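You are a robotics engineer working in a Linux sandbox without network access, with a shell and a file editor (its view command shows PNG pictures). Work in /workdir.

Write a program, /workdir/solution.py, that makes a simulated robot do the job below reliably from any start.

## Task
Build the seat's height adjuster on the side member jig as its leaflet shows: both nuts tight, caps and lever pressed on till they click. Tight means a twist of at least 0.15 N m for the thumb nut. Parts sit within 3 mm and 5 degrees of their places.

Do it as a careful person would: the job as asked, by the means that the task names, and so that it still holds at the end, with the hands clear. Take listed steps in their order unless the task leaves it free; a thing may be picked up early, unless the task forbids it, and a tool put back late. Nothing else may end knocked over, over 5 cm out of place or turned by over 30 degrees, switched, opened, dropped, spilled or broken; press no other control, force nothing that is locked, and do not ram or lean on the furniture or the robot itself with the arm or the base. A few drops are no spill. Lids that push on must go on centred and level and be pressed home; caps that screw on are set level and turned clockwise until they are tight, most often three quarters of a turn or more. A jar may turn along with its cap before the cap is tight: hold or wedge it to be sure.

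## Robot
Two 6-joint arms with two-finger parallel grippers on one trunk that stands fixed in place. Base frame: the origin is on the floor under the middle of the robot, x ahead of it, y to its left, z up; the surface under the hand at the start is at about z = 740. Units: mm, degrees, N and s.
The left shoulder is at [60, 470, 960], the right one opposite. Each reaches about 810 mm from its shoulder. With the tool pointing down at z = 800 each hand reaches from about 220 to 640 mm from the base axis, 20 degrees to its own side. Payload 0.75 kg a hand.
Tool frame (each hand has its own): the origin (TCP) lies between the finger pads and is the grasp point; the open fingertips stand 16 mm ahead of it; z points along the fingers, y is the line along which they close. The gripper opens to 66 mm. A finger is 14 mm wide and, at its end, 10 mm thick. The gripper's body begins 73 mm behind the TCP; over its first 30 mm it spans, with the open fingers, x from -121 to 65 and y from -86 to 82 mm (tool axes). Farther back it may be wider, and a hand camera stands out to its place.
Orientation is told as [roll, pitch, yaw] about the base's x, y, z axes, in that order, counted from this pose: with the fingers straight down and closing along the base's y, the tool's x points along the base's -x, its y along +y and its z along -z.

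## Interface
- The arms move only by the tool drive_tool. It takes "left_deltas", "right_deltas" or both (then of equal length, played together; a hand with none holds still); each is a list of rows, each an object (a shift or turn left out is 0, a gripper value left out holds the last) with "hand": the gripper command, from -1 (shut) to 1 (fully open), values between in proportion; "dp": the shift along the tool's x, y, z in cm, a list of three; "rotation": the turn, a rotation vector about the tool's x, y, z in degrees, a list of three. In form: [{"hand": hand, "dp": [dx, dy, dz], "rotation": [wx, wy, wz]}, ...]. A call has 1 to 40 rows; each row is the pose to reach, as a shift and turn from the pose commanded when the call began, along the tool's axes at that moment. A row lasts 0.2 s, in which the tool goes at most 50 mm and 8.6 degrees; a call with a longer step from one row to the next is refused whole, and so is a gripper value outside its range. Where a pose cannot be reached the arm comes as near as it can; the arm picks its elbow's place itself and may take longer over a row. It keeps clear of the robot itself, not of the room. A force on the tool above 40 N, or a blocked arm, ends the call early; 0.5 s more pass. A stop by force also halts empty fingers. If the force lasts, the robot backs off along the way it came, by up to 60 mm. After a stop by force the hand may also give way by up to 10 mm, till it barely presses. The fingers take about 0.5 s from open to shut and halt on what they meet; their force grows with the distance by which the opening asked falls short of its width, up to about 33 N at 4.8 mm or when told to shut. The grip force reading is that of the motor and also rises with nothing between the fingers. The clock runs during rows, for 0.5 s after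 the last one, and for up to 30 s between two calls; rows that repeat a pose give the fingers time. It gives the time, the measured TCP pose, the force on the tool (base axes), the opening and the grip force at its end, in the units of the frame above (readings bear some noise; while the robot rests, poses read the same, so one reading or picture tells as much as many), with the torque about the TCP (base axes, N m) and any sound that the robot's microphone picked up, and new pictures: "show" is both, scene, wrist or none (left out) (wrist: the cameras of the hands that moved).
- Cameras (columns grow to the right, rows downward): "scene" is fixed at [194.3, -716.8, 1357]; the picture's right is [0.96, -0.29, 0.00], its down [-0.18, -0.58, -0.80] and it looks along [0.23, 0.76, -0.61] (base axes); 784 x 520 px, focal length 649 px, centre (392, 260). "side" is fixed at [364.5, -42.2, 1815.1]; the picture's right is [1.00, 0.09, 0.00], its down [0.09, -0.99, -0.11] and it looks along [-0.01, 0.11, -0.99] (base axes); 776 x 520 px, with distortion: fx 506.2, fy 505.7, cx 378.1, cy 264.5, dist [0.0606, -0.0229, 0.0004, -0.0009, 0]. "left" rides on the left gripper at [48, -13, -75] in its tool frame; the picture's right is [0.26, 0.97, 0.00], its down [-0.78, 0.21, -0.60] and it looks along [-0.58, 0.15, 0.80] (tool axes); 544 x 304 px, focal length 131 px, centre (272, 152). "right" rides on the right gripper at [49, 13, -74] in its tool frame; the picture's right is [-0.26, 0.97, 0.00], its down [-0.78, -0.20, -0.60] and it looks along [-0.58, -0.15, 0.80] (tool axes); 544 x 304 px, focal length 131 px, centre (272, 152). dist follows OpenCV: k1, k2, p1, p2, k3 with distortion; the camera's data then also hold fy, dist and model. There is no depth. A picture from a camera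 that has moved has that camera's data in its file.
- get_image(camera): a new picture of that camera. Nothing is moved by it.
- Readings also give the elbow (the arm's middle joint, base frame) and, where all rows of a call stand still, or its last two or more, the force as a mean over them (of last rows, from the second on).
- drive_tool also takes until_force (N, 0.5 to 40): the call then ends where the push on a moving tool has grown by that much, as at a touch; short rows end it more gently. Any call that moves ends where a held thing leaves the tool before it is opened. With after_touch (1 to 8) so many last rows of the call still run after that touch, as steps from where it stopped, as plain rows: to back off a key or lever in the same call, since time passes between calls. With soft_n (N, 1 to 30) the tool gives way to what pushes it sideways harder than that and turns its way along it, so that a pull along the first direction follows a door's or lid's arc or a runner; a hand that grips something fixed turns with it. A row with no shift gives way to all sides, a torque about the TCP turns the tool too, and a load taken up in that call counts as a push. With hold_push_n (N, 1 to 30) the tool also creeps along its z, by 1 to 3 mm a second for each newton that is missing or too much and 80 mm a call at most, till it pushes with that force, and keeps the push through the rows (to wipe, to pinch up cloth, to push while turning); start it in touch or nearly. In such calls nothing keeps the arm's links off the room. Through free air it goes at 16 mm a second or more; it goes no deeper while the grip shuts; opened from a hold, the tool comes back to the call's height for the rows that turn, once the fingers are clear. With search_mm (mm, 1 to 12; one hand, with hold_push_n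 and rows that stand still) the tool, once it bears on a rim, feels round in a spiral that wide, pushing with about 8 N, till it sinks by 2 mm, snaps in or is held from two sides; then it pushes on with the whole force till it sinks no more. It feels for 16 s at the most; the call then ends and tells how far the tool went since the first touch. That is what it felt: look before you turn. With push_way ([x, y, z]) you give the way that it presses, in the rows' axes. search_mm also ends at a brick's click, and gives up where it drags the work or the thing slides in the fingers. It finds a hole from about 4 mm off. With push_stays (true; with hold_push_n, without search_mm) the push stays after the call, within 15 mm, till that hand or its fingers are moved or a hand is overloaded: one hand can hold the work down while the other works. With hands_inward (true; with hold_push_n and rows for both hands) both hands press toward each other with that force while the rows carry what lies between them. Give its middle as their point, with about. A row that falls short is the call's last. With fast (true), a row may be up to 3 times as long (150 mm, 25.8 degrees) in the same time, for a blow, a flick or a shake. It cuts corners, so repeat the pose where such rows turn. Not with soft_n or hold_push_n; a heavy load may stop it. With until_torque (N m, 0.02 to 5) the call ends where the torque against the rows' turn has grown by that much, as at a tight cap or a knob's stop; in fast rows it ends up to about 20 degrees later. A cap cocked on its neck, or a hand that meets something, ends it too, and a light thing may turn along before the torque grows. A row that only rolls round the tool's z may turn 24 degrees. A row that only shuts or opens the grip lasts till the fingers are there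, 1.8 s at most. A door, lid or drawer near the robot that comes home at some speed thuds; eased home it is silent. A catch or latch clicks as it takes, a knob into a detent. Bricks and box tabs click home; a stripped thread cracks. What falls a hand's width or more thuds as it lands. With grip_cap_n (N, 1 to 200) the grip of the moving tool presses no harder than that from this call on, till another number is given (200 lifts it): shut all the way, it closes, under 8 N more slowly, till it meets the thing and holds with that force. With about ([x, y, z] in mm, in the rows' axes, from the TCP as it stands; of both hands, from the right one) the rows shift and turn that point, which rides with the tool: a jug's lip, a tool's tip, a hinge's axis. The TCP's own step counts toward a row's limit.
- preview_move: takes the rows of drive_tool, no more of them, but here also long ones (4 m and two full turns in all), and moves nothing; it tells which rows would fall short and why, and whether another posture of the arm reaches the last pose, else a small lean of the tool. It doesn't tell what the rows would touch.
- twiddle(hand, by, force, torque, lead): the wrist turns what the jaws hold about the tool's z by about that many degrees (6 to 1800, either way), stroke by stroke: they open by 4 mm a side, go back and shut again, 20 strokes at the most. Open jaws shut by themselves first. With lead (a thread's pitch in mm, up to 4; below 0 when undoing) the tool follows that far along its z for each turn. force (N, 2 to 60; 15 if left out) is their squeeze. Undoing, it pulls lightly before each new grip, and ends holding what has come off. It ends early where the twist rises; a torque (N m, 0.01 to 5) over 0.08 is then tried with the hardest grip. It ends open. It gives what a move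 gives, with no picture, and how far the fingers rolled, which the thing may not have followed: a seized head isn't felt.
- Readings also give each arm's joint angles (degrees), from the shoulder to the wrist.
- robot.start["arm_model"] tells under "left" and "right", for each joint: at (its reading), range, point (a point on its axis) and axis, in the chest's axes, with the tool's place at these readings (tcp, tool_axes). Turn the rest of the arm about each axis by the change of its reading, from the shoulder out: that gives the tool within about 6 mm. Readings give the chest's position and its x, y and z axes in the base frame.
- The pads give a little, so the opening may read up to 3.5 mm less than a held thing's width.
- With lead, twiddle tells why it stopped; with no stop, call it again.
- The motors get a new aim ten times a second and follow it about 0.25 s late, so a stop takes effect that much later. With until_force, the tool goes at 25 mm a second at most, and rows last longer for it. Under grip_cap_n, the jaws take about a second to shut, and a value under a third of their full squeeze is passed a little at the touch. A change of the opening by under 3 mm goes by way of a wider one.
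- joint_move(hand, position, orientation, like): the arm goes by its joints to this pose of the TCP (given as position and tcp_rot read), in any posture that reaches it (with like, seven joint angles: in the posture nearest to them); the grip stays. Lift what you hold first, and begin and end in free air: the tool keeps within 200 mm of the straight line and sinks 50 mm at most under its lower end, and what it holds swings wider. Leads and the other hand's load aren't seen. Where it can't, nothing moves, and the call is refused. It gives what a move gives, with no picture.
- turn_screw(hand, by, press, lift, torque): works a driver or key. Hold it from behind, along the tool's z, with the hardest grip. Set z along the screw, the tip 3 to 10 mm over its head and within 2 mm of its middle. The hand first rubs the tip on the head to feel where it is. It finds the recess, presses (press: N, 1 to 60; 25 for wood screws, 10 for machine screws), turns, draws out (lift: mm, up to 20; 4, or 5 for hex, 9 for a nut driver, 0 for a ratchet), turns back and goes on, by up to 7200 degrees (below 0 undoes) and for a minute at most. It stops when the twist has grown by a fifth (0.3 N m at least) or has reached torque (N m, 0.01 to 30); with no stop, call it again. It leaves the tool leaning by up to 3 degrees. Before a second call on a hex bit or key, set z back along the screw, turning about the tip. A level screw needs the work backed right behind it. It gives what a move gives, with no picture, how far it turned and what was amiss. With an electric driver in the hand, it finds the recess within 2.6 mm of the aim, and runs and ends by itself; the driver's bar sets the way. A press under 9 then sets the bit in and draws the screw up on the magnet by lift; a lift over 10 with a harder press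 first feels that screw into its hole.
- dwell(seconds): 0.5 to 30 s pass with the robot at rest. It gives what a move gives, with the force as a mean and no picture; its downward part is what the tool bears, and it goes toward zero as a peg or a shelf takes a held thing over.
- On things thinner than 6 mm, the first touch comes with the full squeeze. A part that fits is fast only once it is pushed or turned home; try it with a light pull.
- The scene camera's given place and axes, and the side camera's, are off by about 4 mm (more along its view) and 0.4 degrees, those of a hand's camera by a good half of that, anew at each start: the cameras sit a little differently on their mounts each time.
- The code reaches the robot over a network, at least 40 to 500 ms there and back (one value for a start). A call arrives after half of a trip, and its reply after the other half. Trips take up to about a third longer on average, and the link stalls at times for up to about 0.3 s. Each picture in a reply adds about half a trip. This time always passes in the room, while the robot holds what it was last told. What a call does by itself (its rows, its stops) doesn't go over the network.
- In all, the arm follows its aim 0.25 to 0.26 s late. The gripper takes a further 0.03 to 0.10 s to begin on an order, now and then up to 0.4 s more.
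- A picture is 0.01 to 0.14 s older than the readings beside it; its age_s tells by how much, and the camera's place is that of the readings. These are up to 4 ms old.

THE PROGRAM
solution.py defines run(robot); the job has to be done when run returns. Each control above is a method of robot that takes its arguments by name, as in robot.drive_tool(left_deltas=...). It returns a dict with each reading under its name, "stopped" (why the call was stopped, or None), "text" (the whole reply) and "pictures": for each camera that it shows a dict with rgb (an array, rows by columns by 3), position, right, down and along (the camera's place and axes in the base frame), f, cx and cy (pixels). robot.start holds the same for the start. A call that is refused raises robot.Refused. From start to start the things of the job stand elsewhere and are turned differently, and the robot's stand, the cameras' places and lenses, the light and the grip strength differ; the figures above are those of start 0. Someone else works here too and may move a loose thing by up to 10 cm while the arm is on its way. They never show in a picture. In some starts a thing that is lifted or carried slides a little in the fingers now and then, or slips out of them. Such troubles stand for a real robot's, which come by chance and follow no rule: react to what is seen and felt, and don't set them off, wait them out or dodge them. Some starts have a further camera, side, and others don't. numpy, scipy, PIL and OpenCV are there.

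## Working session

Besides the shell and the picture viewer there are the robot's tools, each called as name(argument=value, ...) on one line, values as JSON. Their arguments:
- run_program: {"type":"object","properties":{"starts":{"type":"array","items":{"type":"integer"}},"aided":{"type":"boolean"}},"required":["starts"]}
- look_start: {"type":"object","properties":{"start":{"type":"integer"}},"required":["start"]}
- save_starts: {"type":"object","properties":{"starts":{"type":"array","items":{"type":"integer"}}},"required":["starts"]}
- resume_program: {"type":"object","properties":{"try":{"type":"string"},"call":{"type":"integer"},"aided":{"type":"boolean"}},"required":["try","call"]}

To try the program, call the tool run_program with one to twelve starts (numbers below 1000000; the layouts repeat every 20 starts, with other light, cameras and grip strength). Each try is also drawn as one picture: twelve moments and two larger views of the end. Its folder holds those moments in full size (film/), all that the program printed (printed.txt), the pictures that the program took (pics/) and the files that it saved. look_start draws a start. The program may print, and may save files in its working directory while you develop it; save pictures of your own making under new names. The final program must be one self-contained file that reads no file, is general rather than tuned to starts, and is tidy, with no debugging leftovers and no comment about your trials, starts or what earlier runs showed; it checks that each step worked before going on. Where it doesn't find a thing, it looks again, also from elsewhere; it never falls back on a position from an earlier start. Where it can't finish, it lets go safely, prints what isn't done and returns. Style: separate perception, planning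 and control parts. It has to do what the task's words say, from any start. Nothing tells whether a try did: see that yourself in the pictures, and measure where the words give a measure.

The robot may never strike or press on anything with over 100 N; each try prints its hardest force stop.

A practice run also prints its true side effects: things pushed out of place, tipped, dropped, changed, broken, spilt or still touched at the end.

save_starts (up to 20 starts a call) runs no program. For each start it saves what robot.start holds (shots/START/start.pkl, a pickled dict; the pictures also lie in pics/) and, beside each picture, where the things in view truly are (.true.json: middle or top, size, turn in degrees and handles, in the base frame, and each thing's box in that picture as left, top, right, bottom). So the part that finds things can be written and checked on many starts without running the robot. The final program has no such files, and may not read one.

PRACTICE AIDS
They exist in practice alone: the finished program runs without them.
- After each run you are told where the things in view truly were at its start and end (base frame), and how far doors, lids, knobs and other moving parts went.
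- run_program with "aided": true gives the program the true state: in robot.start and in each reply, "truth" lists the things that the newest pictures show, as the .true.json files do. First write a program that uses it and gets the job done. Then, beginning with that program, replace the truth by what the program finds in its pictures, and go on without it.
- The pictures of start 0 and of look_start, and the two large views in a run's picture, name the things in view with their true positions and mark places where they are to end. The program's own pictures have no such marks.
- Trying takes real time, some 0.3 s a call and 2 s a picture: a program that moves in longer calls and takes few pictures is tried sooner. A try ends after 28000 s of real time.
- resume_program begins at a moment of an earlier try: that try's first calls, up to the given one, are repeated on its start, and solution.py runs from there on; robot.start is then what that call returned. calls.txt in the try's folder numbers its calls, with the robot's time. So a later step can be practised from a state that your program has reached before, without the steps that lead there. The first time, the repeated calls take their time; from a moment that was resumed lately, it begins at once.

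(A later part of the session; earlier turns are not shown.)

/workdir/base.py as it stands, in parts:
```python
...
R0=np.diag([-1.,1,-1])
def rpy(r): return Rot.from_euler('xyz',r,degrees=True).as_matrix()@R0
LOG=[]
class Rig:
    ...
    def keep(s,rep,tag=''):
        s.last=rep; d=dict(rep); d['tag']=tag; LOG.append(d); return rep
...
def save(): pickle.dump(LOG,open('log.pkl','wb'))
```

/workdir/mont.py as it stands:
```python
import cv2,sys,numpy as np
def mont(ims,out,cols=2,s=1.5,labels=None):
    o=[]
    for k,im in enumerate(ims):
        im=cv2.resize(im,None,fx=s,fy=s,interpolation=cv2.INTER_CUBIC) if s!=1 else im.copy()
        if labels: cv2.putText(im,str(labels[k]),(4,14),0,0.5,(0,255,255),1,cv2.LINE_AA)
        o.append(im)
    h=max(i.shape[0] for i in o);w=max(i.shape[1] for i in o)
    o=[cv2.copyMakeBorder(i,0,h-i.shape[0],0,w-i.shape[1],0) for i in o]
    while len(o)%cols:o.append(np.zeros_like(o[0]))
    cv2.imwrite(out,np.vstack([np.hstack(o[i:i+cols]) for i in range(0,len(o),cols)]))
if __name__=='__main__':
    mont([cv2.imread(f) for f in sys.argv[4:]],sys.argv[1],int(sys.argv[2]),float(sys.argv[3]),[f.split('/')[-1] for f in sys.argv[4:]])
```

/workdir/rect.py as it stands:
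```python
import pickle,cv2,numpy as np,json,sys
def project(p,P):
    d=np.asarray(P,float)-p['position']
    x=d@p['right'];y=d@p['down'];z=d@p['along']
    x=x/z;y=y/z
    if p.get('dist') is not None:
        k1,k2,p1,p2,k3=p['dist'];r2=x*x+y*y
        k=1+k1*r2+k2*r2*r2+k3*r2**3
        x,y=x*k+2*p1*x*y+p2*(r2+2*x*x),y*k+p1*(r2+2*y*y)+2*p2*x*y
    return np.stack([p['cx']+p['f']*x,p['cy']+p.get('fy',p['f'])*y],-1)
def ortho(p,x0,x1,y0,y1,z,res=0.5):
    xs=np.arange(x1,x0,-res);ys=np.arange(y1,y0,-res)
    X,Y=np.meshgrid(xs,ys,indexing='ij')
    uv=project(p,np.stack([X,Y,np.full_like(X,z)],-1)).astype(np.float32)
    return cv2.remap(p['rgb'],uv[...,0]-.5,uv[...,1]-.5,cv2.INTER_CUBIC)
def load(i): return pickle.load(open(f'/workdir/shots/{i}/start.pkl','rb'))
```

View /workdir/v/a.png

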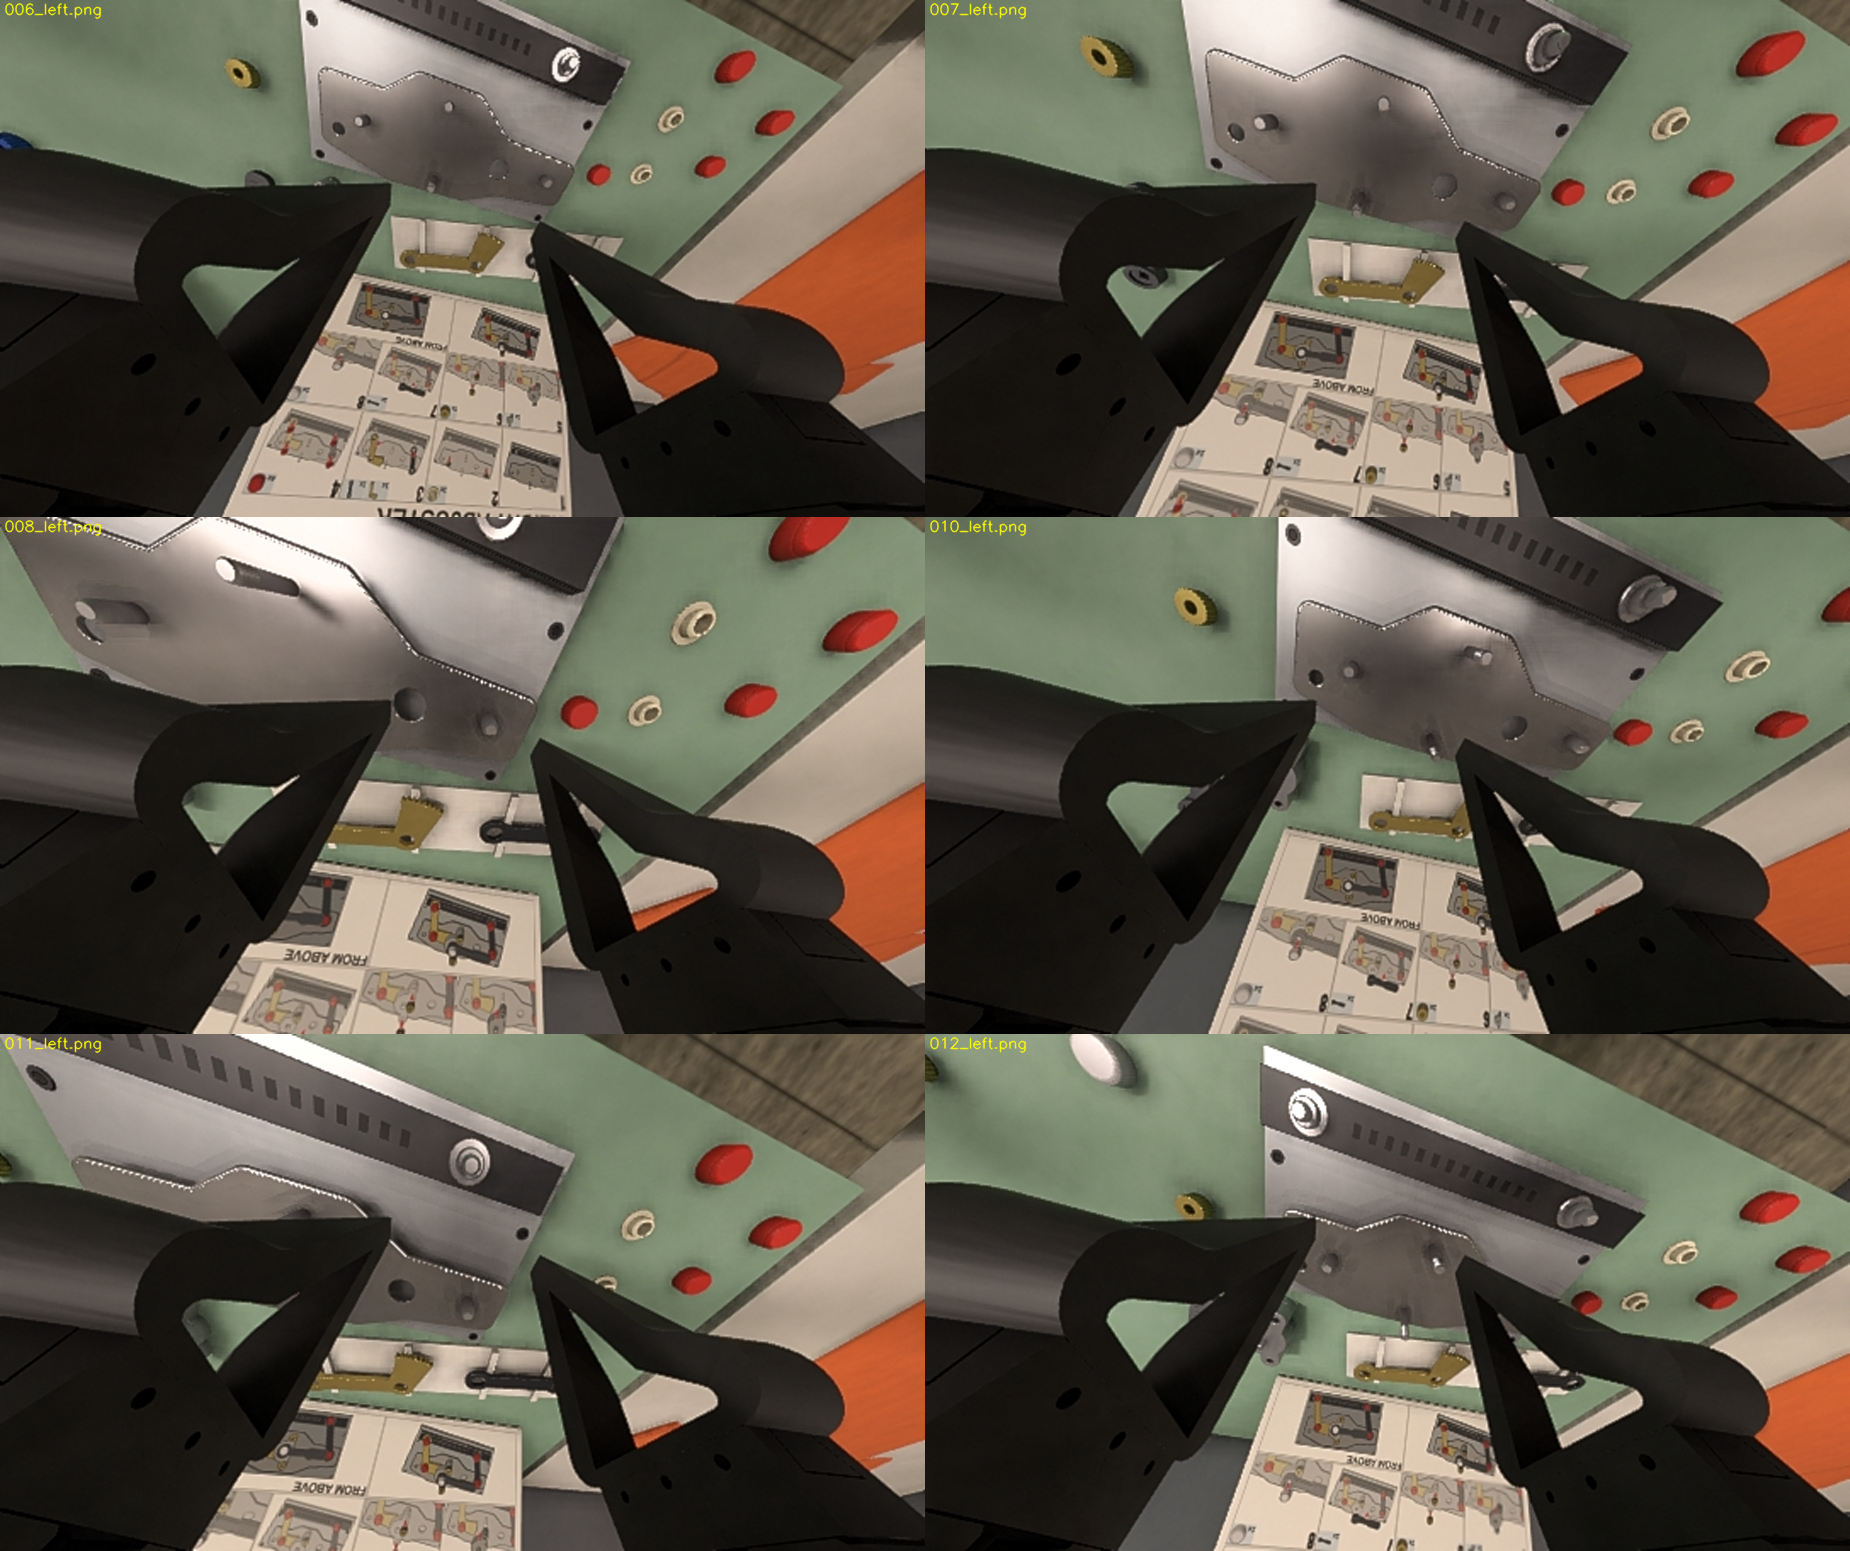

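View /workdir/v/b.png

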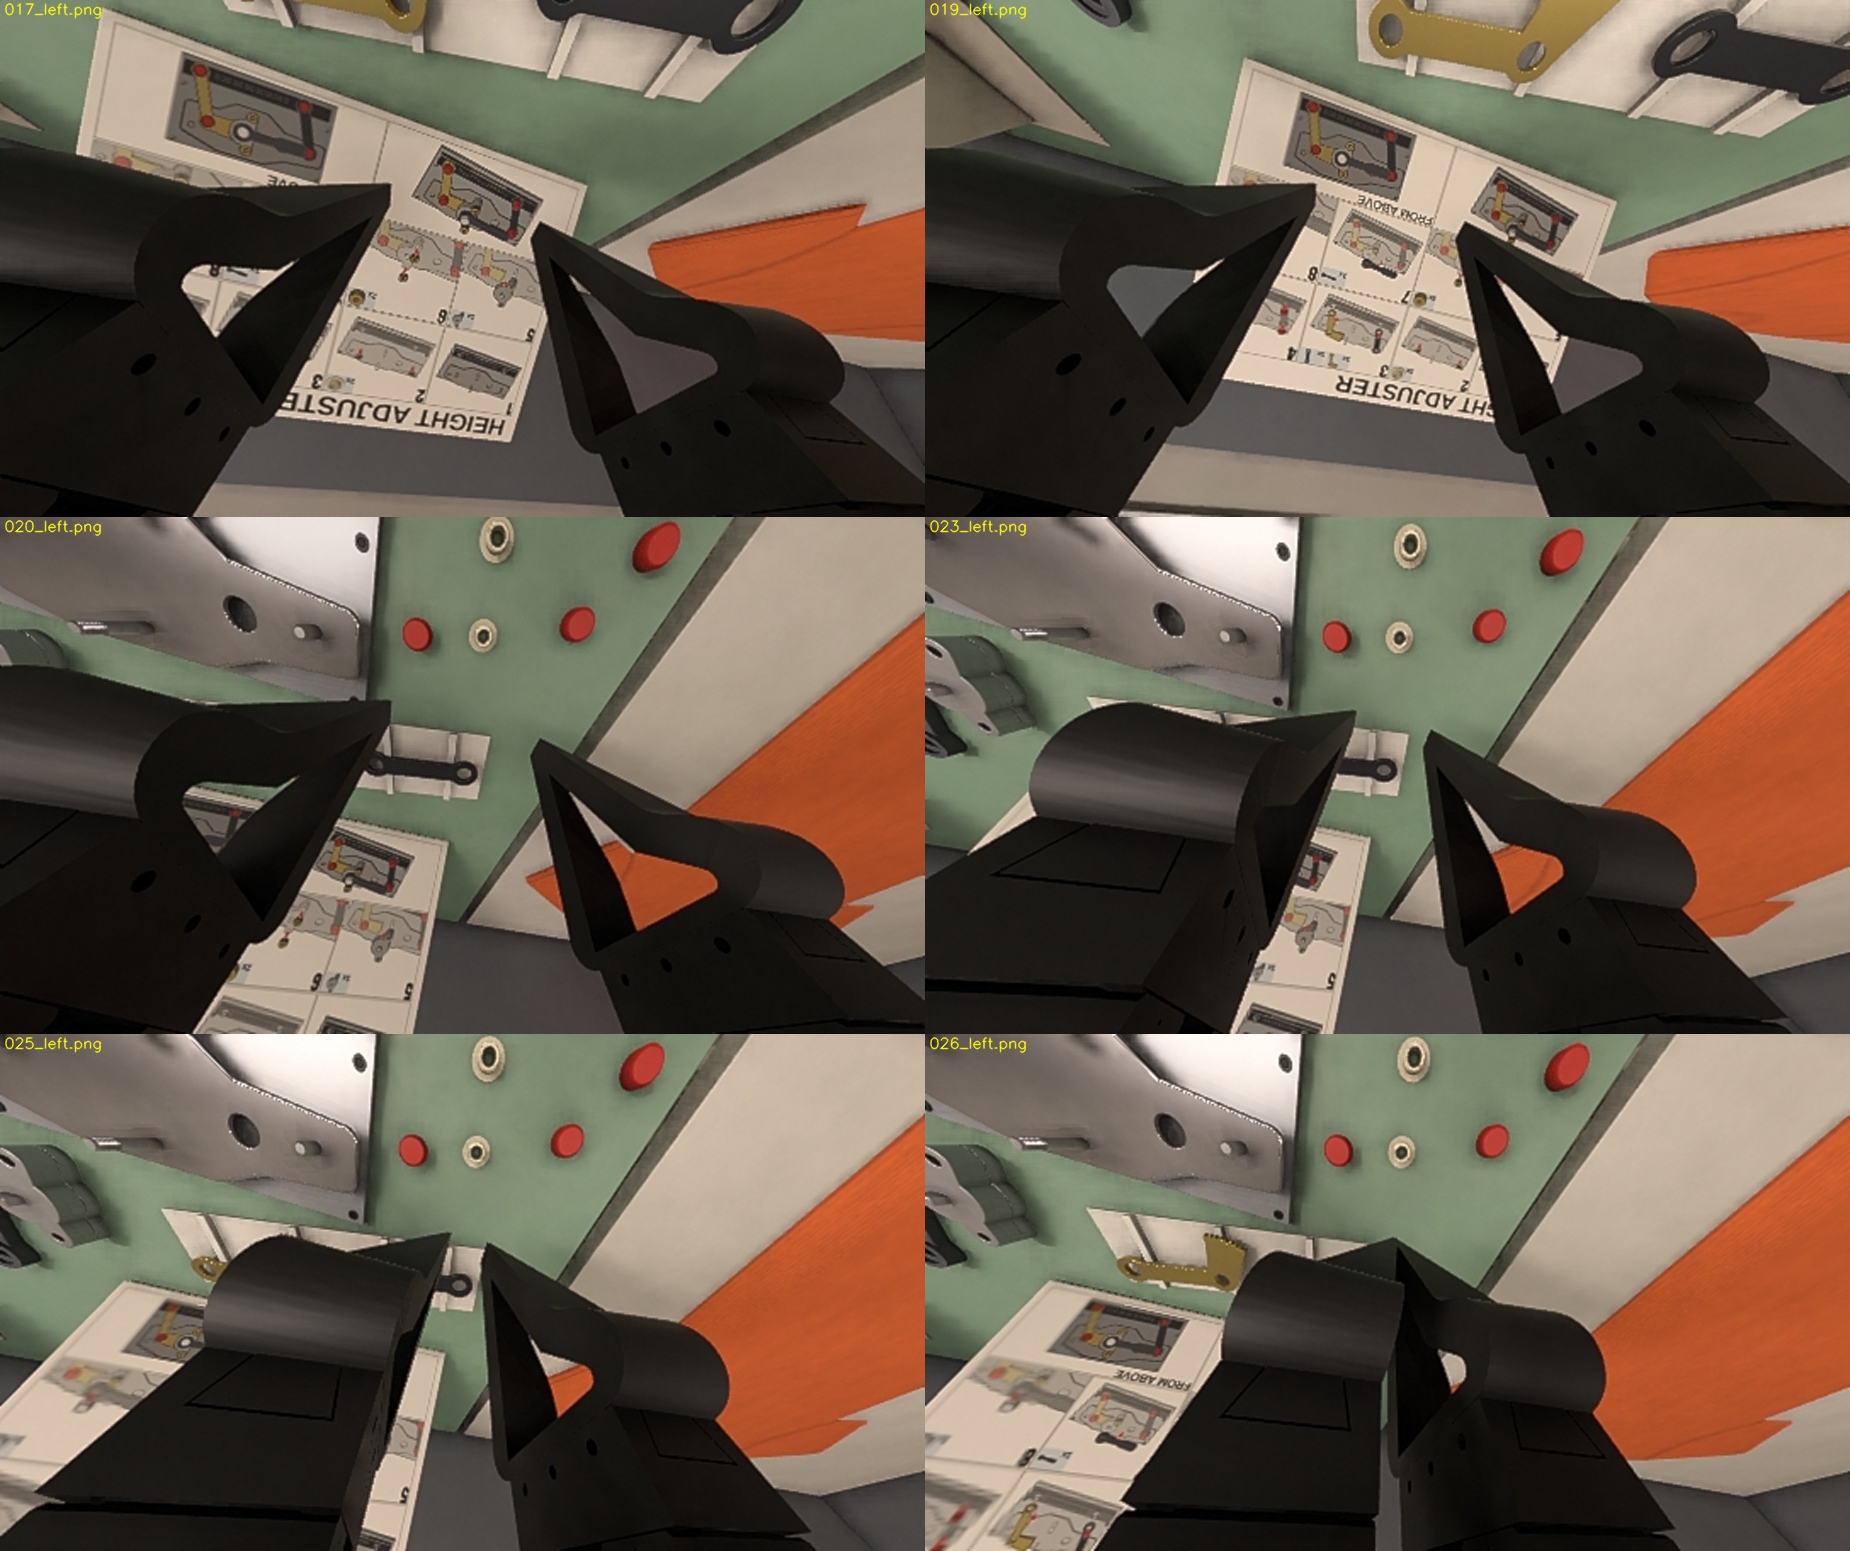

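```bash
cd /workdir
python3 - <<'E'
import sys; sys.path.insert(0,'/workdir')
from rect import *
from mont import mont
L=pickle.load(open('runs/003_start0/log.pkl','rb'))
for k,l in enumerate(L): print(k,l['tag'],list(l['pictures']) if l.get('pictures') else None,end='; ')
p=[l for l in L if 'side' in (l.get('pictures') or {})][1]['pictures']['side']
a=ortho(p,240,600,-140,380,760,0.4)[:,:,::-1]
cv2.imwrite('v/a.png',a)
E
```

```text
0 start ['scene', 'right', 'left', 'side']; 1  None; 2  None; 3  ['scene']; 4  ['side']; 5 jig ['left']; 6 jig ['left']; 7 jig ['left']; 8 jig ['left']; 9 jig ['left']; 10 jig ['left']; 11 jig ['left']; 12  None; 13 leaf ['left']; 14 leaf ['left']; 15 leaf ['left']; 16  ['left']; 17 fingers ['left']; 18 fingers ['left']; 19 fingers ['left']; 20 fingers ['left']; 21 fingers ['left']; 
```

View /workdir/v/a.png

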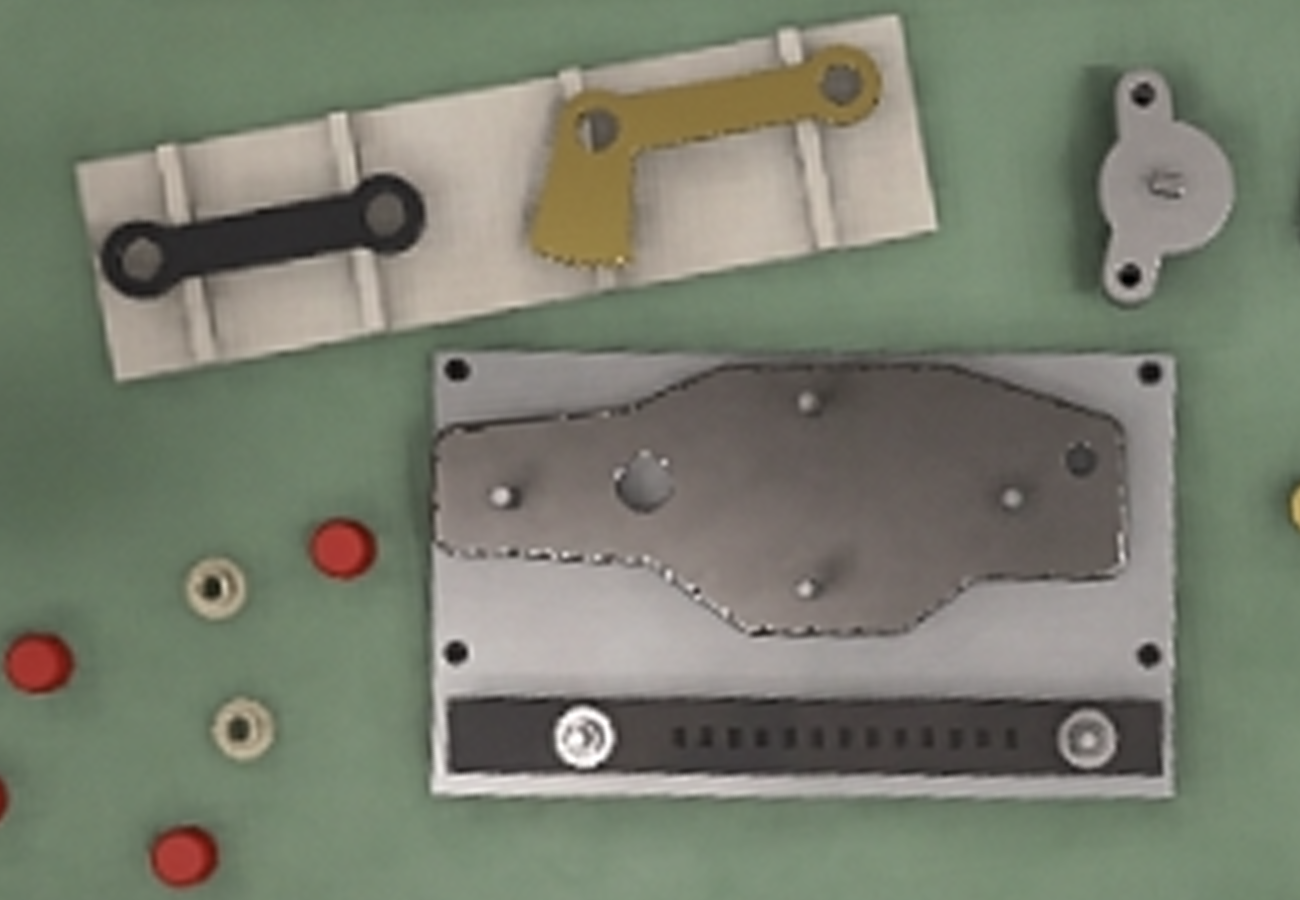

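```bash
cd /workdir; cat >> base.py <<'E'

def rotv(w): return Rot.from_rotvec(w).as_matrix()
def logR(R): return Rot.from_matrix(R).as_rotvec()
class Kin:
    def __init__(s,start,h):
        m=start['arm_model'][h]; I=[0,1,3,4,5,6]; s.I=I
        s.q0=np.radians(np.array(m['at'])[I]); s.pt=np.array(m['point'])[I]+[0,0,960.]
        s.ax=np.array(m['axis'])[I]; s.ax/=np.linalg.norm(s.ax,axis=1)[:,None]
        s.p0=np.array(m['tcp'])+[0,0,960.]; s.R0=Rot.from_matrix(np.array(m['tool_axes']).T).as_matrix()
    def fk(s,q):
        R=np.eye(3);t=np.zeros(3);A=[];P=[]
        for i in range(6):
            A.append(R@s.ax[i]);P.append(R@s.pt[i]+t)
            r=rotv(s.ax[i]*(q[i]-s.q0[i])); t=t+R@(s.pt[i]-r@s.pt[i]); R=R@r
        p=R@s.p0+t; A=np.array(A);P=np.array(P)
        return p,R@s.R0,np.vstack([np.cross(A,p-P).T,A.T])
    def ik(s,p,R,q):
        q=np.array(q,float)
        for _ in range(20):
            a,b,J=s.fk(q); e=np.r_[p-a,logR(R@b.T)]
            d=np.linalg.solve(J,e); q+=d*min(1,0.4/max(abs(d).max(),1e-9))
            if abs(d).max()<1e-7: break
        return q
    def q(s,rep,h):
        return s.ik(np.array(rep[h+'_position']),rpy(rep[h+'_tcp_rot']),np.radians(np.array(rep[h+'_joint angles'])[s.I]))
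E
python3 - <<'E'
import sys; sys.path.insert(0,'/workdir')
from base import *
np.set_printoptions(precision=2,suppress=True,linewidth=200)
L=pickle.load(open('runs/003_start0/log.pkl','rb'))
K=Kin(L[0],'left')
for l in L[:22]:
    q=np.radians(np.array(l['left_joint angles'])[K.I]); p,R,J=K.fk(q)
    Jm=J.copy();Jm[:3]/=1000
    tau=Jm.T@np.r_[l['left_wrist_force'],l['left_ft_torque']]
    print(p-l['left_position'],np.degrees(logR(R@rpy(l['left_tcp_rot']).T)),np.degrees(q),tau,l['left_finger_gap'])
E
```

```text
[-0.35  0.17 -0.17] [0.08 0.03 0.05] [23.3 11.1 82.3  0.1 87.3 23.2] [-0.02  0.19 -0.33 -0.02 -0.3   0.01] 66.0
[0.09 0.09 0.14] [-0.04 -0.03  0.01] [  4.2 -14.3 117.3   0.3  77.7   4. ] [ 0.08 -0.24 -2.96  0.02 -1.53  0.01] 66.0
[-0.12  0.33  0.07] [ 0.06 -0.04  0.01] [  4.  -14.5 117.6   0.3  77.6   3.9] [-0.01  0.25 -1.93 -0.07 -1.24  0.  ] 66.0
[-0.12  0.33  0.07] [ 0.06 -0.04  0.01] [  4.  -14.5 117.6   0.3  77.6   3.9] [-0.01  0.25 -1.93 -0.07 -1.24  0.  ] 66.0
[-0.12  0.33  0.07] [ 0.06 -0.04  0.01] [  4.  -14.5 117.6   0.3  77.6   3.9] [-0.01  0.25 -1.93 -0.07 -1.24  0.  ] 66.0
[ 0.33 -0.09  0.37] [-0.06 -0.03 -0.01] [49.8 35.2 58.  -0.9 86.5 49.9] [-0.05  1.83  4.44  0.09  3.09 -0.03] 66.0
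[ 0.39  0.38 -0.25] [0.01 0.02 0.01] [49.8 39.2 64.  -0.6 76.2 50. ] [ 0.22 -1.88 -1.53 -0.03 -0.3  -0.03] 66.0
[ 0.03 -0.22 -0.25] [0.01 0.03 0.01] [43.5 31.7 87.5  0.3 63.  43. ] [ 0.4   0.01 -3.6   0.1  -2.48 -0.02] 66.0
[-0.38 -0.43  0.48] [-0.1   0.01 -0.04] [53.7 53.  40.1  0.1 85.5 53.9] [-0.15  3.1   5.   -0.01  3.87 -0.03] 66.0
[-0.31 -0.2   0.27] [ 0.    0.03 -0.01] [49.6 25.5 98.5 -0.3 57.5 49.7] [-0.01  0.06 -3.34  0.08 -2.13  0.05] 66.0
[0.09 0.43 0.25] [ 0.01 -0.05  0.05] [58.9 42.7 61.6 -0.4 74.2 59. ] [-0.2   1.82  4.28 -0.04  2.88  0.02] 66.0
[-0.15 -0.35 -0.03] [ 0.02 -0.01 -0.1 ] [45.3 50.4 50.6  0.3 78.9 45. ] [ 0.24  2.22  4.75  0.02  3.51 -0.01] 66.0
[0.48 0.56 0.02] [ 0.05 -0.01  0.03] [45.  50.3 35.1  0.2 94.6 44.8] [0.76 2.51 4.66 0.33 4.1  0.02] 66.0
[-0.19  0.21 -0.38] [ 0.01  0.   -0.06] [ 41.6  33.3  80.6 -26.4  48.2  55.8] [ 1.04 -0.05 -3.67 -0.21 -2.54  0.01] 66.0
[-0.45 -0.52 -0.38] [ 0.01  0.07 -0.03] [ 34.1  31.   81.5 -23.3  44.7  47.5] [ 0.5   0.99 -2.35 -0.22 -1.8  -0.03] 66.0
[-0.23  0.12 -0.67] [ 0.1   0.08 -0.02] [ 45.3  49.   44.4 -23.4  64.7  51.6] [-1.59  1.9   4.33  0.11  3.63  0.  ] 66.0
[0.14 0.33 0.2 ] [ 0.   -0.05 -0.  ] [ 27.2  13.  106.7  -0.1  60.8  27.3] [ 0.54 -0.21 -3.52  0.17 -2.38 -0.03] 66.0
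[-0.17  0.4   0.01] [ 0.03  0.02 -0.05] [ 26.6  11.2 107.1   0.   62.   26.3] [ 0.56 -0.14 -3.27  0.21 -2.28 -0.02] 49.9
[0.19 0.01 0.1 ] [-0.01 -0.06 -0.01] [ 26.5  11.1 107.4   0.1  61.9  26.1] [ 0.39  0.16 -3.06  0.1  -1.92 -0.02] 32.8
[-0.36 -0.11 -0.12] [-0.04  0.08 -0.01] [ 26.5  11.  107.7   0.1  61.4  26.3] [ 0.24  0.79 -1.55  0.06 -1.2  -0.04] 25.0
[-0.04 -0.27  0.34] [-0.07 -0.09 -0.01] [ 26.5  10.9 107.7   0.1  61.2  26.6] [-0.29  0.45 -1.37 -0.23 -0.93 -0.05] 15.9
[0.04 0.58 0.04] [ 0.07 -0.    0.09] [ 26.4  10.9 107.7   0.1  61.3  26.6] [ 0.19  1.59  1.33  0.01 -0.05 -0.  ] 0.0
```

```bash
cd /workdir; cat >> base.py <<'E'

class Arm:
    def __init__(s,g,h):
        s.g=g;s.h=h;s.K=Kin(g.last,h); s.cp=np.array(g.last[h+'_position']); s.cR=R0.copy()
    def q(s): return s.K.q(s.g.last,s.h)
    def qc(s): return s.K.ik(s.cp,s.cR,s.q())
    def send(s,poses,hand=None,tag='',**kw):
        rows=[]
        for p,R in poses:
            r={'dp':[float(x) for x in s.cR.T@(p-s.cp)/10],'rotation':[float(x) for x in np.degrees(logR(s.cR.T@R))]}
            if hand is not None:r['hand']=hand
            rows.append(r)
        rep=s.g.keep(s.g.r.drive_tool(**{s.h+'_deltas':rows},**kw),tag)
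        s.cp,s.cR=poses[-1]
        LOG[-1].update(h=s.h,cp=s.cp.copy(),cR=s.cR.copy())
        if rep['stopped']: print('STOP',tag,rep['stopped'])
        return rep
    def line(s,p,R,step=30,turn=7):
        p=np.array(p,float);w=logR(R@s.cR.T)
        n=int(max(1,np.ceil(np.linalg.norm(p-s.cp)/step),np.ceil(np.degrees(np.linalg.norm(w))/turn)))
        return [(s.cp+(p-s.cp)*k/n,rotv(w*k/n)@s.cR) for k in range(1,n+1)]
    def go(s,p,e=(0,0,0),hold=1,step=30,**kw):
        P=s.line(p,rpy(e),step); return s.send(P+[P[-1]]*hold,**kw)
    def goq(s,q,hold=1,**kw):
        p,R,_=s.K.fk(q); P=s.line(p,R); return s.send(P+[P[-1]]*hold,**kw)
E
cat base.py > solution.py; cat >> solution.py <<'E'
def run(robot):
    g=Rig(robot); g.keep(robot.start,'start')
    L=Arm(g,'left');Rr=Arm(g,'right')
    Rr.go([250,-470,1050])
    L.go([370,70,950]); L.go([370,70,890],tag='pre',show='wrist')
    q0=L.qc(); s=np.radians([0.2,0.25,-0.3,0.4,0.4,0.4])
    for k in list(range(0,9))+list(range(7,-9,-1))+list(range(-7,1)):
        L.goq(q0+k*s,tag='stair',show='wrist')
    for A,sg in ((L,1),(Rr,-1)):
        for yaw in (0,-45,-90,-135,45,90):
            for dy in (-90,0,90):
                for dx,z in ((30,860),(-10,900)):
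                    c,sn=np.cos(np.radians(yaw)),np.sin(np.radians(yaw))
                    A.go([385+dx*c-(20 if abs(yaw)>100 else 0),68+dy+dx*sn,z],(0,0,yaw*sg),tag='jig',show='wrist',hand=0)
        if A is L:
            for p,yaw in (([560,110,850],0),([530,280,850],0),([540,130,850],-90),([500,250,850],-90),([500,150,850],90),([480,310,850],90),([400,300,820],0),([330,290,820],0),([350,350,820],-60)):
                A.go([p[0],p[1],p[2]],(0,0,yaw),tag='parts',show='wrist',hand=1)
            A.go([250,470,1050])
        else:
            A.go([450,-50,900],(0,0,0))
            for p,yaw in (([550,-85,850],0),([500,-85,850],0),([520,-65,850],90),([520,-105,850],-90),([590,-170,830],0),([560,-150,830],90),([560,-190,830],-90),([420,-147,810],0),([380,-147,810],0),([340,-188,810],0),([300,-188,810],0)):
                A.go([p[0],p[1],p[2]],(0,0,yaw),tag='parts',show='wrist',hand=1)
    save()
E
```

```text
(no output)
```

run_program(starts=[0])

```text
start 0: the program ran to its end; ended at 207 s after 130 calls; force stops 0; side effects: none; picture: runs/004_start0/film.png
truly, at the start (base frame, mm): pivot bush middle [364.0, 300.0, 745.0], turned 172.0 degrees; pivot bush middle [306.0, 288.0, 745.0], turned -123.0 degrees; front link middle [505.0, 277.0, 755.0], turned -79.0 degrees; toothed link middle [537.0, 100.0, 755.0], turned -79.0 degrees; ratchet unit middle [524.0, -85.0, 760.0], turned -94.0 degrees; retaining cap middle [277.0, 397.0, 747.0], turned 39.0 degrees; retaining cap middle [333.0, 370.0, 747.0], turned -93.0 degrees; retaining cap middle [380.0, 247.0, 747.0], turned 2.0 degrees; retaining cap middle [255.0, 311.0, 747.0], turned -93.0 degrees; thumb nut middle [398.0, -147.0, 748.0], turned -121.0 degrees; thumb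 nut middle [354.0, -314.0, 748.0], turned 51.0 degrees; height lever middle [569.0, -170.0, 748.0], turned -13.0 degrees; hub cap middle [317.0, -188.0, 747.0], turned -75.0 degrees; link pad middle [523.0, 182.0, 746.0], turned -79.0 degrees; height adjuster leaflet middle [725.0, 135.0, 873.0], turned -90.0 degrees
truly, at the end (base frame, mm): pivot bush middle [364.0, 300.0, 745.0], turned 172.0 degrees; pivot bush middle [306.0, 288.0, 745.0], turned -123.0 degrees; front link middle [505.0, 277.0, 755.0], turned -79.0 degrees; toothed link middle [537.0, 100.0, 755.0], turned -79.0 degrees; ratchet unit middle [524.0, -85.0, 760.0], turned -94.0 degrees; retaining cap middle [277.0, 397.0, 747.0], turned 39.0 degrees; retaining cap middle [333.0, 370.0, 747.0], turned -93.0 degrees; retaining cap middle [380.0, 247.0, 747.0], turned 2.0 degrees; retaining cap middle [255.0, 311.0, 747.0], turned -93.0 degrees; thumb nut middle [398.0, -147.0, 748.0], turned -121.0 degrees; thumb nut middle [354.0, -314.0, 748.0], turned 51.0 degrees; height lever middle [569.0, -170.0, 748.0], turned -13.0 degrees; hub cap middle [317.0, -188.0, 747.0], turned -75.0 degrees; link pad middle [523.0, 182.0, 746.0], turned -79.0 degrees; height adjuster leaflet middle [725.0, 135.0, 873.0], turned -90.0 degrees
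STOP jig stopped in row 8 (right hand): the arm was blocked (hand on the other arm); the commanded pose is now the measured one
STOP parts stopped in row 7 (right hand): the arm was blocked (hand on the other arm); the commanded pose is now the measured one
STOP parts stopped in row 6 (right hand): the arm was blocked (hand on the other arm); the commanded pose is now the measured one
```

```bash
cd /workdir; python3 - <<'E'
import sys; sys.path.insert(0,'/workdir')
from base import *
np.set_printoptions(precision=2,suppress=True,linewidth=200)
L=pickle.load(open('runs/004_start0/log.pkl','rb'))
K={h:Kin(L[0],h) for h in('left','right')}
for k,l in enumerate(L[1:],1):
    h=l['h'];q=K[h].q(l,h);qc=K[h].ik(l['cp'],l['cR'],q)
    if l['tag']=='stair':
        print(k,np.degrees(qc),np.degrees(q),np.degrees(qc-q),l['left_wrist_force'])
    elif l['stopped'] or k%4==0:print(k,h,l['tag'],l['cp'],l[h+'_position'],l[h+'_tcp_rot'],np.degrees(q),np.degrees(qc-q),l['stopped'],l['left_position'] if l['stopped'] else '')
E
```

```text
4 [52.22 34.31 72.05  0.04 73.67 52.16] [52.3  33.6  71.94 -0.06 74.29 52.37] [-0.08  0.71  0.1   0.1  -0.61 -0.21] [2.2, -0.7, 3.7]
5 [52.42 34.56 71.75  0.44 74.07 52.56] [52.31 33.68 71.98  0.25 74.27 52.3 ] [ 0.11  0.88 -0.23  0.19 -0.2   0.27] [2.3, -1.4, 3.2]
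6 [52.62 34.81 71.45  0.84 74.47 52.96] [52.53 34.2  71.96  0.7  74.86 52.89] [ 0.09  0.62 -0.52  0.14 -0.38  0.07] [-8.5, 12.4, -0.9]
7 [52.82 35.06 71.15  1.24 74.87 53.36] [52.85 34.34 71.81  0.67 75.08 53.22] [-0.03  0.72 -0.66  0.57 -0.21  0.14] [-7.8, 10.0, -0.9]
8 [53.02 35.31 70.85  1.64 75.27 53.76] [52.85 34.64 71.52  1.32 75.4  53.55] [ 0.16  0.68 -0.67  0.32 -0.13  0.21] [-6.8, 10.3, -0.4]
9 [53.22 35.56 70.55  2.04 75.67 54.16] [53.05 34.96 71.03  1.64 76.01 54.17] [ 0.17  0.61 -0.48  0.4  -0.34 -0.  ] [-7.6, 12.1, -2.2]
10 [53.42 35.81 70.25  2.44 76.07 54.56] [53.27 35.3  70.63  2.3  76.38 54.42] [ 0.15  0.52 -0.39  0.14 -0.31  0.14] [-8.2, 13.1, -1.4]
11 [53.62 36.06 69.95  2.84 76.47 54.96] [53.43 35.59 70.22  2.55 77.03 54.63] [ 0.19  0.48 -0.27  0.29 -0.55  0.34] [-8.4, 12.6, -1.3]
12 [53.82 36.31 69.65  3.24 76.87 55.36] [53.87 35.84 69.86  2.79 77.34 55.51] [-0.05  0.47 -0.21  0.45 -0.47 -0.15] [-5.5, 8.2, 0.1]
13 [53.62 36.06 69.95  2.84 76.47 54.96] [53.87 35.85 69.85  2.69 77.31 55.13] [-0.25  0.22  0.1   0.15 -0.84 -0.17] [-4.6, 6.8, 0.7]
14 [53.42 35.81 70.25  2.44 76.07 54.56] [53.77 35.93 69.74  2.31 76.98 55.02] [-0.35 -0.12  0.51  0.12 -0.91 -0.46] [-0.4, -0.9, 1.4]
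15 [53.22 35.56 70.55  2.04 75.67 54.16] [53.64 35.86 70.03  1.9  76.28 54.49] [-0.42 -0.29  0.52  0.13 -0.61 -0.33] [4.7, -6.5, 3.0]
16 [53.02 35.31 70.85  1.64 75.27 53.76] [53.32 35.9  70.17  1.44 76.03 54.29] [-0.3  -0.59  0.68  0.2  -0.75 -0.52] [4.7, -7.3, 2.0]
17 [52.82 35.06 71.15  1.24 74.87 53.36] [53.14 35.83 70.35  1.04 75.92 53.71] [-0.32 -0.77  0.79  0.2  -1.04 -0.34] [2.3, -3.9, 0.7]
18 [52.62 34.81 71.45  0.84 74.47 52.96] [52.76 35.87 70.53  1.02 75.71 53.23] [-0.14 -1.05  0.92 -0.19 -1.24 -0.26] [5.8, -7.8, 0.3]
19 [52.42 34.56 71.75  0.44 74.07 52.56] [52.64 35.87 71.14  0.53 74.88 52.73] [-0.22 -1.31  0.6  -0.09 -0.81 -0.17] [7.5, -10.1, 1.5]
20 [52.22 34.31 72.05  0.04 73.67 52.16] [52.51 35.87 71.57 -0.03 74.32 52.26] [-0.29 -1.55  0.47  0.07 -0.64 -0.1 ] [8.8, -11.2, 0.2]
21 [52.02 34.06 72.35 -0.36 73.27 51.76] [52.35 35.78 71.74 -0.58 74.08 52.06] [-0.33 -1.72  0.6   0.22 -0.81 -0.3 ] [8.5, -11.4, -0.2]
22 [51.82 33.81 72.65 -0.76 72.87 51.36] [52.1  35.74 71.83 -0.77 73.77 51.87] [-0.28 -1.93  0.82  0.01 -0.89 -0.51] [8.1, -12.2, 0.4]
23 [51.62 33.56 72.95 -1.16 72.47 50.96] [51.72 35.65 72.21 -0.79 73.46 51.  ] [-0.1  -2.09  0.74 -0.37 -0.99 -0.04] [10.0, -14.1, -1.8]
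24 [51.42 33.31 73.25 -1.56 72.07 50.56] [51.69 35.44 72.45 -1.57 73.21 50.72] [-0.27 -2.13  0.79  0.   -1.14 -0.16] [7.5, -10.6, -1.9]
25 [51.22 33.06 73.55 -1.96 71.67 50.16] [51.54 35.16 72.87 -2.01 72.46 50.33] [-0.32 -2.1   0.67  0.05 -0.78 -0.17] [9.7, -12.6, -1.0]
26 [51.02 32.81 73.85 -2.36 71.27 49.76] [51.24 34.84 73.26 -2.41 72.06 50.07] [-0.22 -2.02  0.59  0.05 -0.79 -0.31] [9.6, -13.2, -1.9]
27 [50.82 32.56 74.15 -2.76 70.87 49.36] [51.08 34.61 73.55 -2.75 71.58 49.62] [-0.26 -2.04  0.59 -0.01 -0.7  -0.26] [10.1, -12.9, -1.5]
28 [50.62 32.31 74.45 -3.16 70.47 48.96] [50.91 34.32 73.93 -3.36 71.23 49.28] [-0.3  -2.    0.52  0.2  -0.75 -0.32] [7.2, -9.2, -1.8]
29 [50.82 32.56 74.15 -2.76 70.87 49.36] [50.9  34.26 73.93 -2.92 71.26 49.31] [-0.08 -1.7   0.21  0.16 -0.38  0.05] [5.2, -6.1, -2.5]
30 [51.02 32.81 73.85 -2.36 71.27 49.76] [50.93 34.29 73.81 -2.72 71.92 49.77] [ 0.08 -1.48  0.04  0.36 -0.65 -0.  ] [-3.1, 5.0, -4.2]
31 [51.22 33.06 73.55 -1.96 71.67 50.16] [51.19 34.21 73.4  -2.41 72.54 49.89] [ 0.03 -1.15  0.14  0.45 -0.87  0.27] [-4.5, 6.6, -4.6]
32 [51.42 33.31 73.25 -1.56 72.07 50.56] [51.47 34.18 73.19 -2.04 72.72 50.65] [-0.05 -0.87  0.06  0.48 -0.64 -0.08] [-4.1, 2.8, -2.6]
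33 [51.62 33.56 72.95 -1.16 72.47 50.96] [51.52 34.21 73.09 -1.42 73.03 51.  ] [ 0.1  -0.64 -0.14  0.26 -0.55 -0.04] [-4.5, 5.8, -3.9]
34 [51.82 33.81 72.65 -0.76 72.87 51.36] [51.65 34.26 72.64 -0.83 73.36 51.15] [ 0.17 -0.45  0.01  0.07 -0.49  0.21] [-6.4, 8.7, -3.4]
35 [52.02 34.06 72.35 -0.36 73.27 51.76] [51.94 34.22 72.58 -0.72 73.68 51.8 ] [ 0.08 -0.16 -0.23  0.36 -0.41 -0.04] [-7.2, 8.2, -2.6]
36 [52.22 34.31 72.05  0.04 73.67 52.16] [52.12 34.26 71.83 -0.27 74.48 51.84] [ 0.1   0.06  0.22  0.3  -0.81  0.32] [-7.5, 10.9, -0.9]
40 left jig [375.  68. 900.] [371.1, 80.0, 885.3] [1.5, 0.9, -0.1] [51.51 34.38 72.89 -0.2  74.5  51.41] [ 0.4   0.34 -3.54  0.24  1.46  0.45] None 
44 left jig [377.93 -14.93 900.  ] [368.1, 9.5, 885.5] [0.7, 2.5, -42.1] [56.24 48.65 46.79 -0.06 87.21 14.09] [  0.51   6.61 -15.45   0.07   6.24  -2.38] None 
48 left jig [377.93 165.07 900.  ] [358.4, 185.7, 895.8] [0.1, 1.5, -42.2] [43.65 17.76 98.38 -0.07 65.42  1.43] [ 0.16  3.63 -6.61  0.07  1.48 -2.67] None 
52 left jig [385.  78. 900.] [370.1, 99.4, 892.1] [-1.0, 1.5, -87.2] [ 50.14  30.88  77.62  -0.14  73.34 -37.05] [ 0.22  3.51 -7.69  0.11  2.38 -2.63] None 
56 left jig [372.07 -14.93 900.  ] [360.3, 6.5, 885.8] [-1.9, 0.8, -132.0] [ 57.18  47.45  48.97  -0.32  85.64 -74.83] [  0.08   6.15 -14.42   0.27   6.22  -2.97] None 
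60 left jig [372.07 165.07 900.  ] [350.2, 190.0, 892.3] [-2.2, 0.2, -132.0] [ 44.06  16.96 100.38  -0.18  64.88 -87.91] [ 0.3   3.67 -7.4   0.13  1.53 -2.76] None 
64 left jig [377.93  60.93 900.  ] [309.4, 74.6, 925.1] [-0.7, 0.1, 134.9] [  58.06   24.66   81.4    -0.74   73.96 -166.88] [ -5.93  11.65 -14.85   0.79   3.18 -96.04] None 
68 left jig [385. -32. 900.] [403.6, 79.9, 925.3] [-0.7, 0.2, 179.6] [  48.87   35.92   62.33   -0.65   82.13 -131.48] [  8.2   28.79 -49.27   0.68  20.08 -81.48] None 
72 left jig [385. 148. 900.] [223.8, 84.1, 909.6] [-2.4, -0.4, 179.7] [  67.29   18.38   94.54   -0.65   69.44 -112.82] [ -22.56    5.98   -7.58    0.69   -0.78 -112.51] None 
76 left parts [500. 250. 850.] [164.9, 59.3, 893.7] [-2.0, -0.2, 107.0] [  76.61   19.17   96.62   -2.2    64.51 -175.49] [-50.03  15.28 -16.66   2.16   1.1  112.04] None 
80 left parts [330. 290. 820.] [338.9, 71.3, 868.9] [-0.3, 2.0, -162.8] [  55.86   31.75   80.86   -2.22   67.11 -106.12] [-22.18 -19.53  44.35   2.26 -24.5  139.73] None 
84 right jig [375. -22. 900.] [386.8, -157.3, 921.6] [-0.7, -0.5, -3.1] [44.1  22.12 86.17 -0.85 71.92 47.43] [ 10.78  21.46 -32.77   0.89  11.13   7.4 ] None 
88 right jig [375. 158. 900.] [386.7, -157.3, 921.2] [-0.8, -0.4, -3.2] [44.11 22.22 86.09 -0.85 72.04 47.53] [ 18.91  53.44 -91.67   0.86  37.94  15.61] None 
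92 right jig [377.93  75.07 900.  ] [370.6, -221.2, 901.6] [0.6, 2.2, 45.1] [ 38.54  15.32 100.87   0.37  66.11  -6.76] [ 21.21  51.96 -91.67  -0.36  37.46  21.46] None 
96 right jig [385. -12. 900.] [380.3, -316.1, 897.6] [2.0, 0.5, 90.1] [ 25.46   8.45 111.72   0.41  61.87 -64.88] [ 29.19  39.32 -66.09  -0.44  24.77  29.49] None 
100 right jig [385. 168. 900.] [399.9, -156.0, 897.4] [0.7, 1.9, 85.0] [ 43.08  26.7   83.63  -0.82  71.59 -41.69] [ 19.4   50.39 -91.67   0.81  39.55  14.45] None 
104 right jig [372.07  75.07 900.  ] [370.1, -226.6, 909.7] [0.1, -0.2, 135.1] [ 38.06  12.72 102.96   0.16  64.43 -97.16] [ 22.17  53.47 -91.67  -0.2   38.09  22.33] None 
108 right jig [377.93 -29.07 900.  ] [347.6, -190.8, 896.1] [0.5, -2.0, -145.7] [  44.22   16.09  100.86   -0.17   65.06 -170.06] [  9.97  26.36 -45.39   0.22  17.01 -90.8 ] None 
112 right jig [377.93 150.93 900.  ] [412.1, -178.4, 940.0] [2.8, -1.6, -148.0] [  40.73   23.18   80.87   -2.59   77.92 -170.77] [ 21.8   51.61 -84.95   2.51  31.36 -77.26] None 
113 right jig [385.   8. 860.] [338.8, -182.2, 915.1] [2.3, 1.3, 168.0] [  47.07   14.1    99.86   -2.53   67.35 -119.95] [  8.71  40.48 -59.54   2.55  17.72 -94.32] stopped in row 8 (right hand): the arm was blocked (hand on the other arm); the commanded pose is now the measured one [378.7, -11.3, 926.6]
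116 right jig [385.  58. 900.] [393.3, -190.8, 947.6] [2.9, 0.9, 168.0] [  41.1    18.41   86.81   -2.57   76.55 -126.29] [ 17.28  44.57 -69.34   2.59  22.97 -85.37] None 
120 right parts [550. -85. 850.] [263.4, -255.8, 906.0] [2.6, -1.3, -143.2] [  48.03   -2.66  124.19   -2.66   60.23 -167.49] [  -9.88   78.41 -123.43    2.69   43.29 -154.39] None 
124 right parts [ 590. -170.  830.] [358.7, -193.9, 907.0] [-3.2, 1.7, 63.1] [ 44.52  15.37  99.7   -3.94  65.61 -17.02] [-15.01  55.74 -86.21   3.96  29.82  46.49] stopped in row 7 (right hand): the arm was blocked (hand on the other arm); the commanded pose is now the measured one [384.1, -2.4, 927.0]
125 right parts [ 560. -150.  830.] [367.6, -213.1, 908.3] [-2.8, 2.6, 84.2] [ 41.79  13.91 101.61  -4.26  64.6  -40.68] [ -9.16  48.84 -71.57   4.23  22.63 -16.73] stopped in row 6 (right hand): the arm was blocked (hand on the other arm); the commanded pose is now the measured one [360.6, -15.6, 926.5]
128 right parts [ 380. -147.  810.] [191.1, -191.0, 875.1] [-3.4, -3.0, -5.8] [ 67.31   3.46 123.8   -4.65  55.23  75.89] [-22.05  28.58 -30.63   4.68  -0.4  -30.69] None 
```

```bash
cd /workdir
python3 - <<'E'
import sys; sys.path.insert(0,'/workdir')
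from rect import *
from mont import mont
ims=[]
for s in range(20):
    p=load(s)['pictures']['side']
    a=ortho(p,200,700,-350,350,755,1.6)[:,:,::-1].copy()
    for sy in (470,-470):
        cv2.circle(a,(int((350-sy)/1.6),int((700-60)/1.6)),int(600/1.6),(0,255,255) if sy>0 else (255,0,255),1,cv2.LINE_AA)
    ims.append(a)
mont(ims,'v/a.png',4,1,list(range(20)))
E
```

```text
(no output)
```

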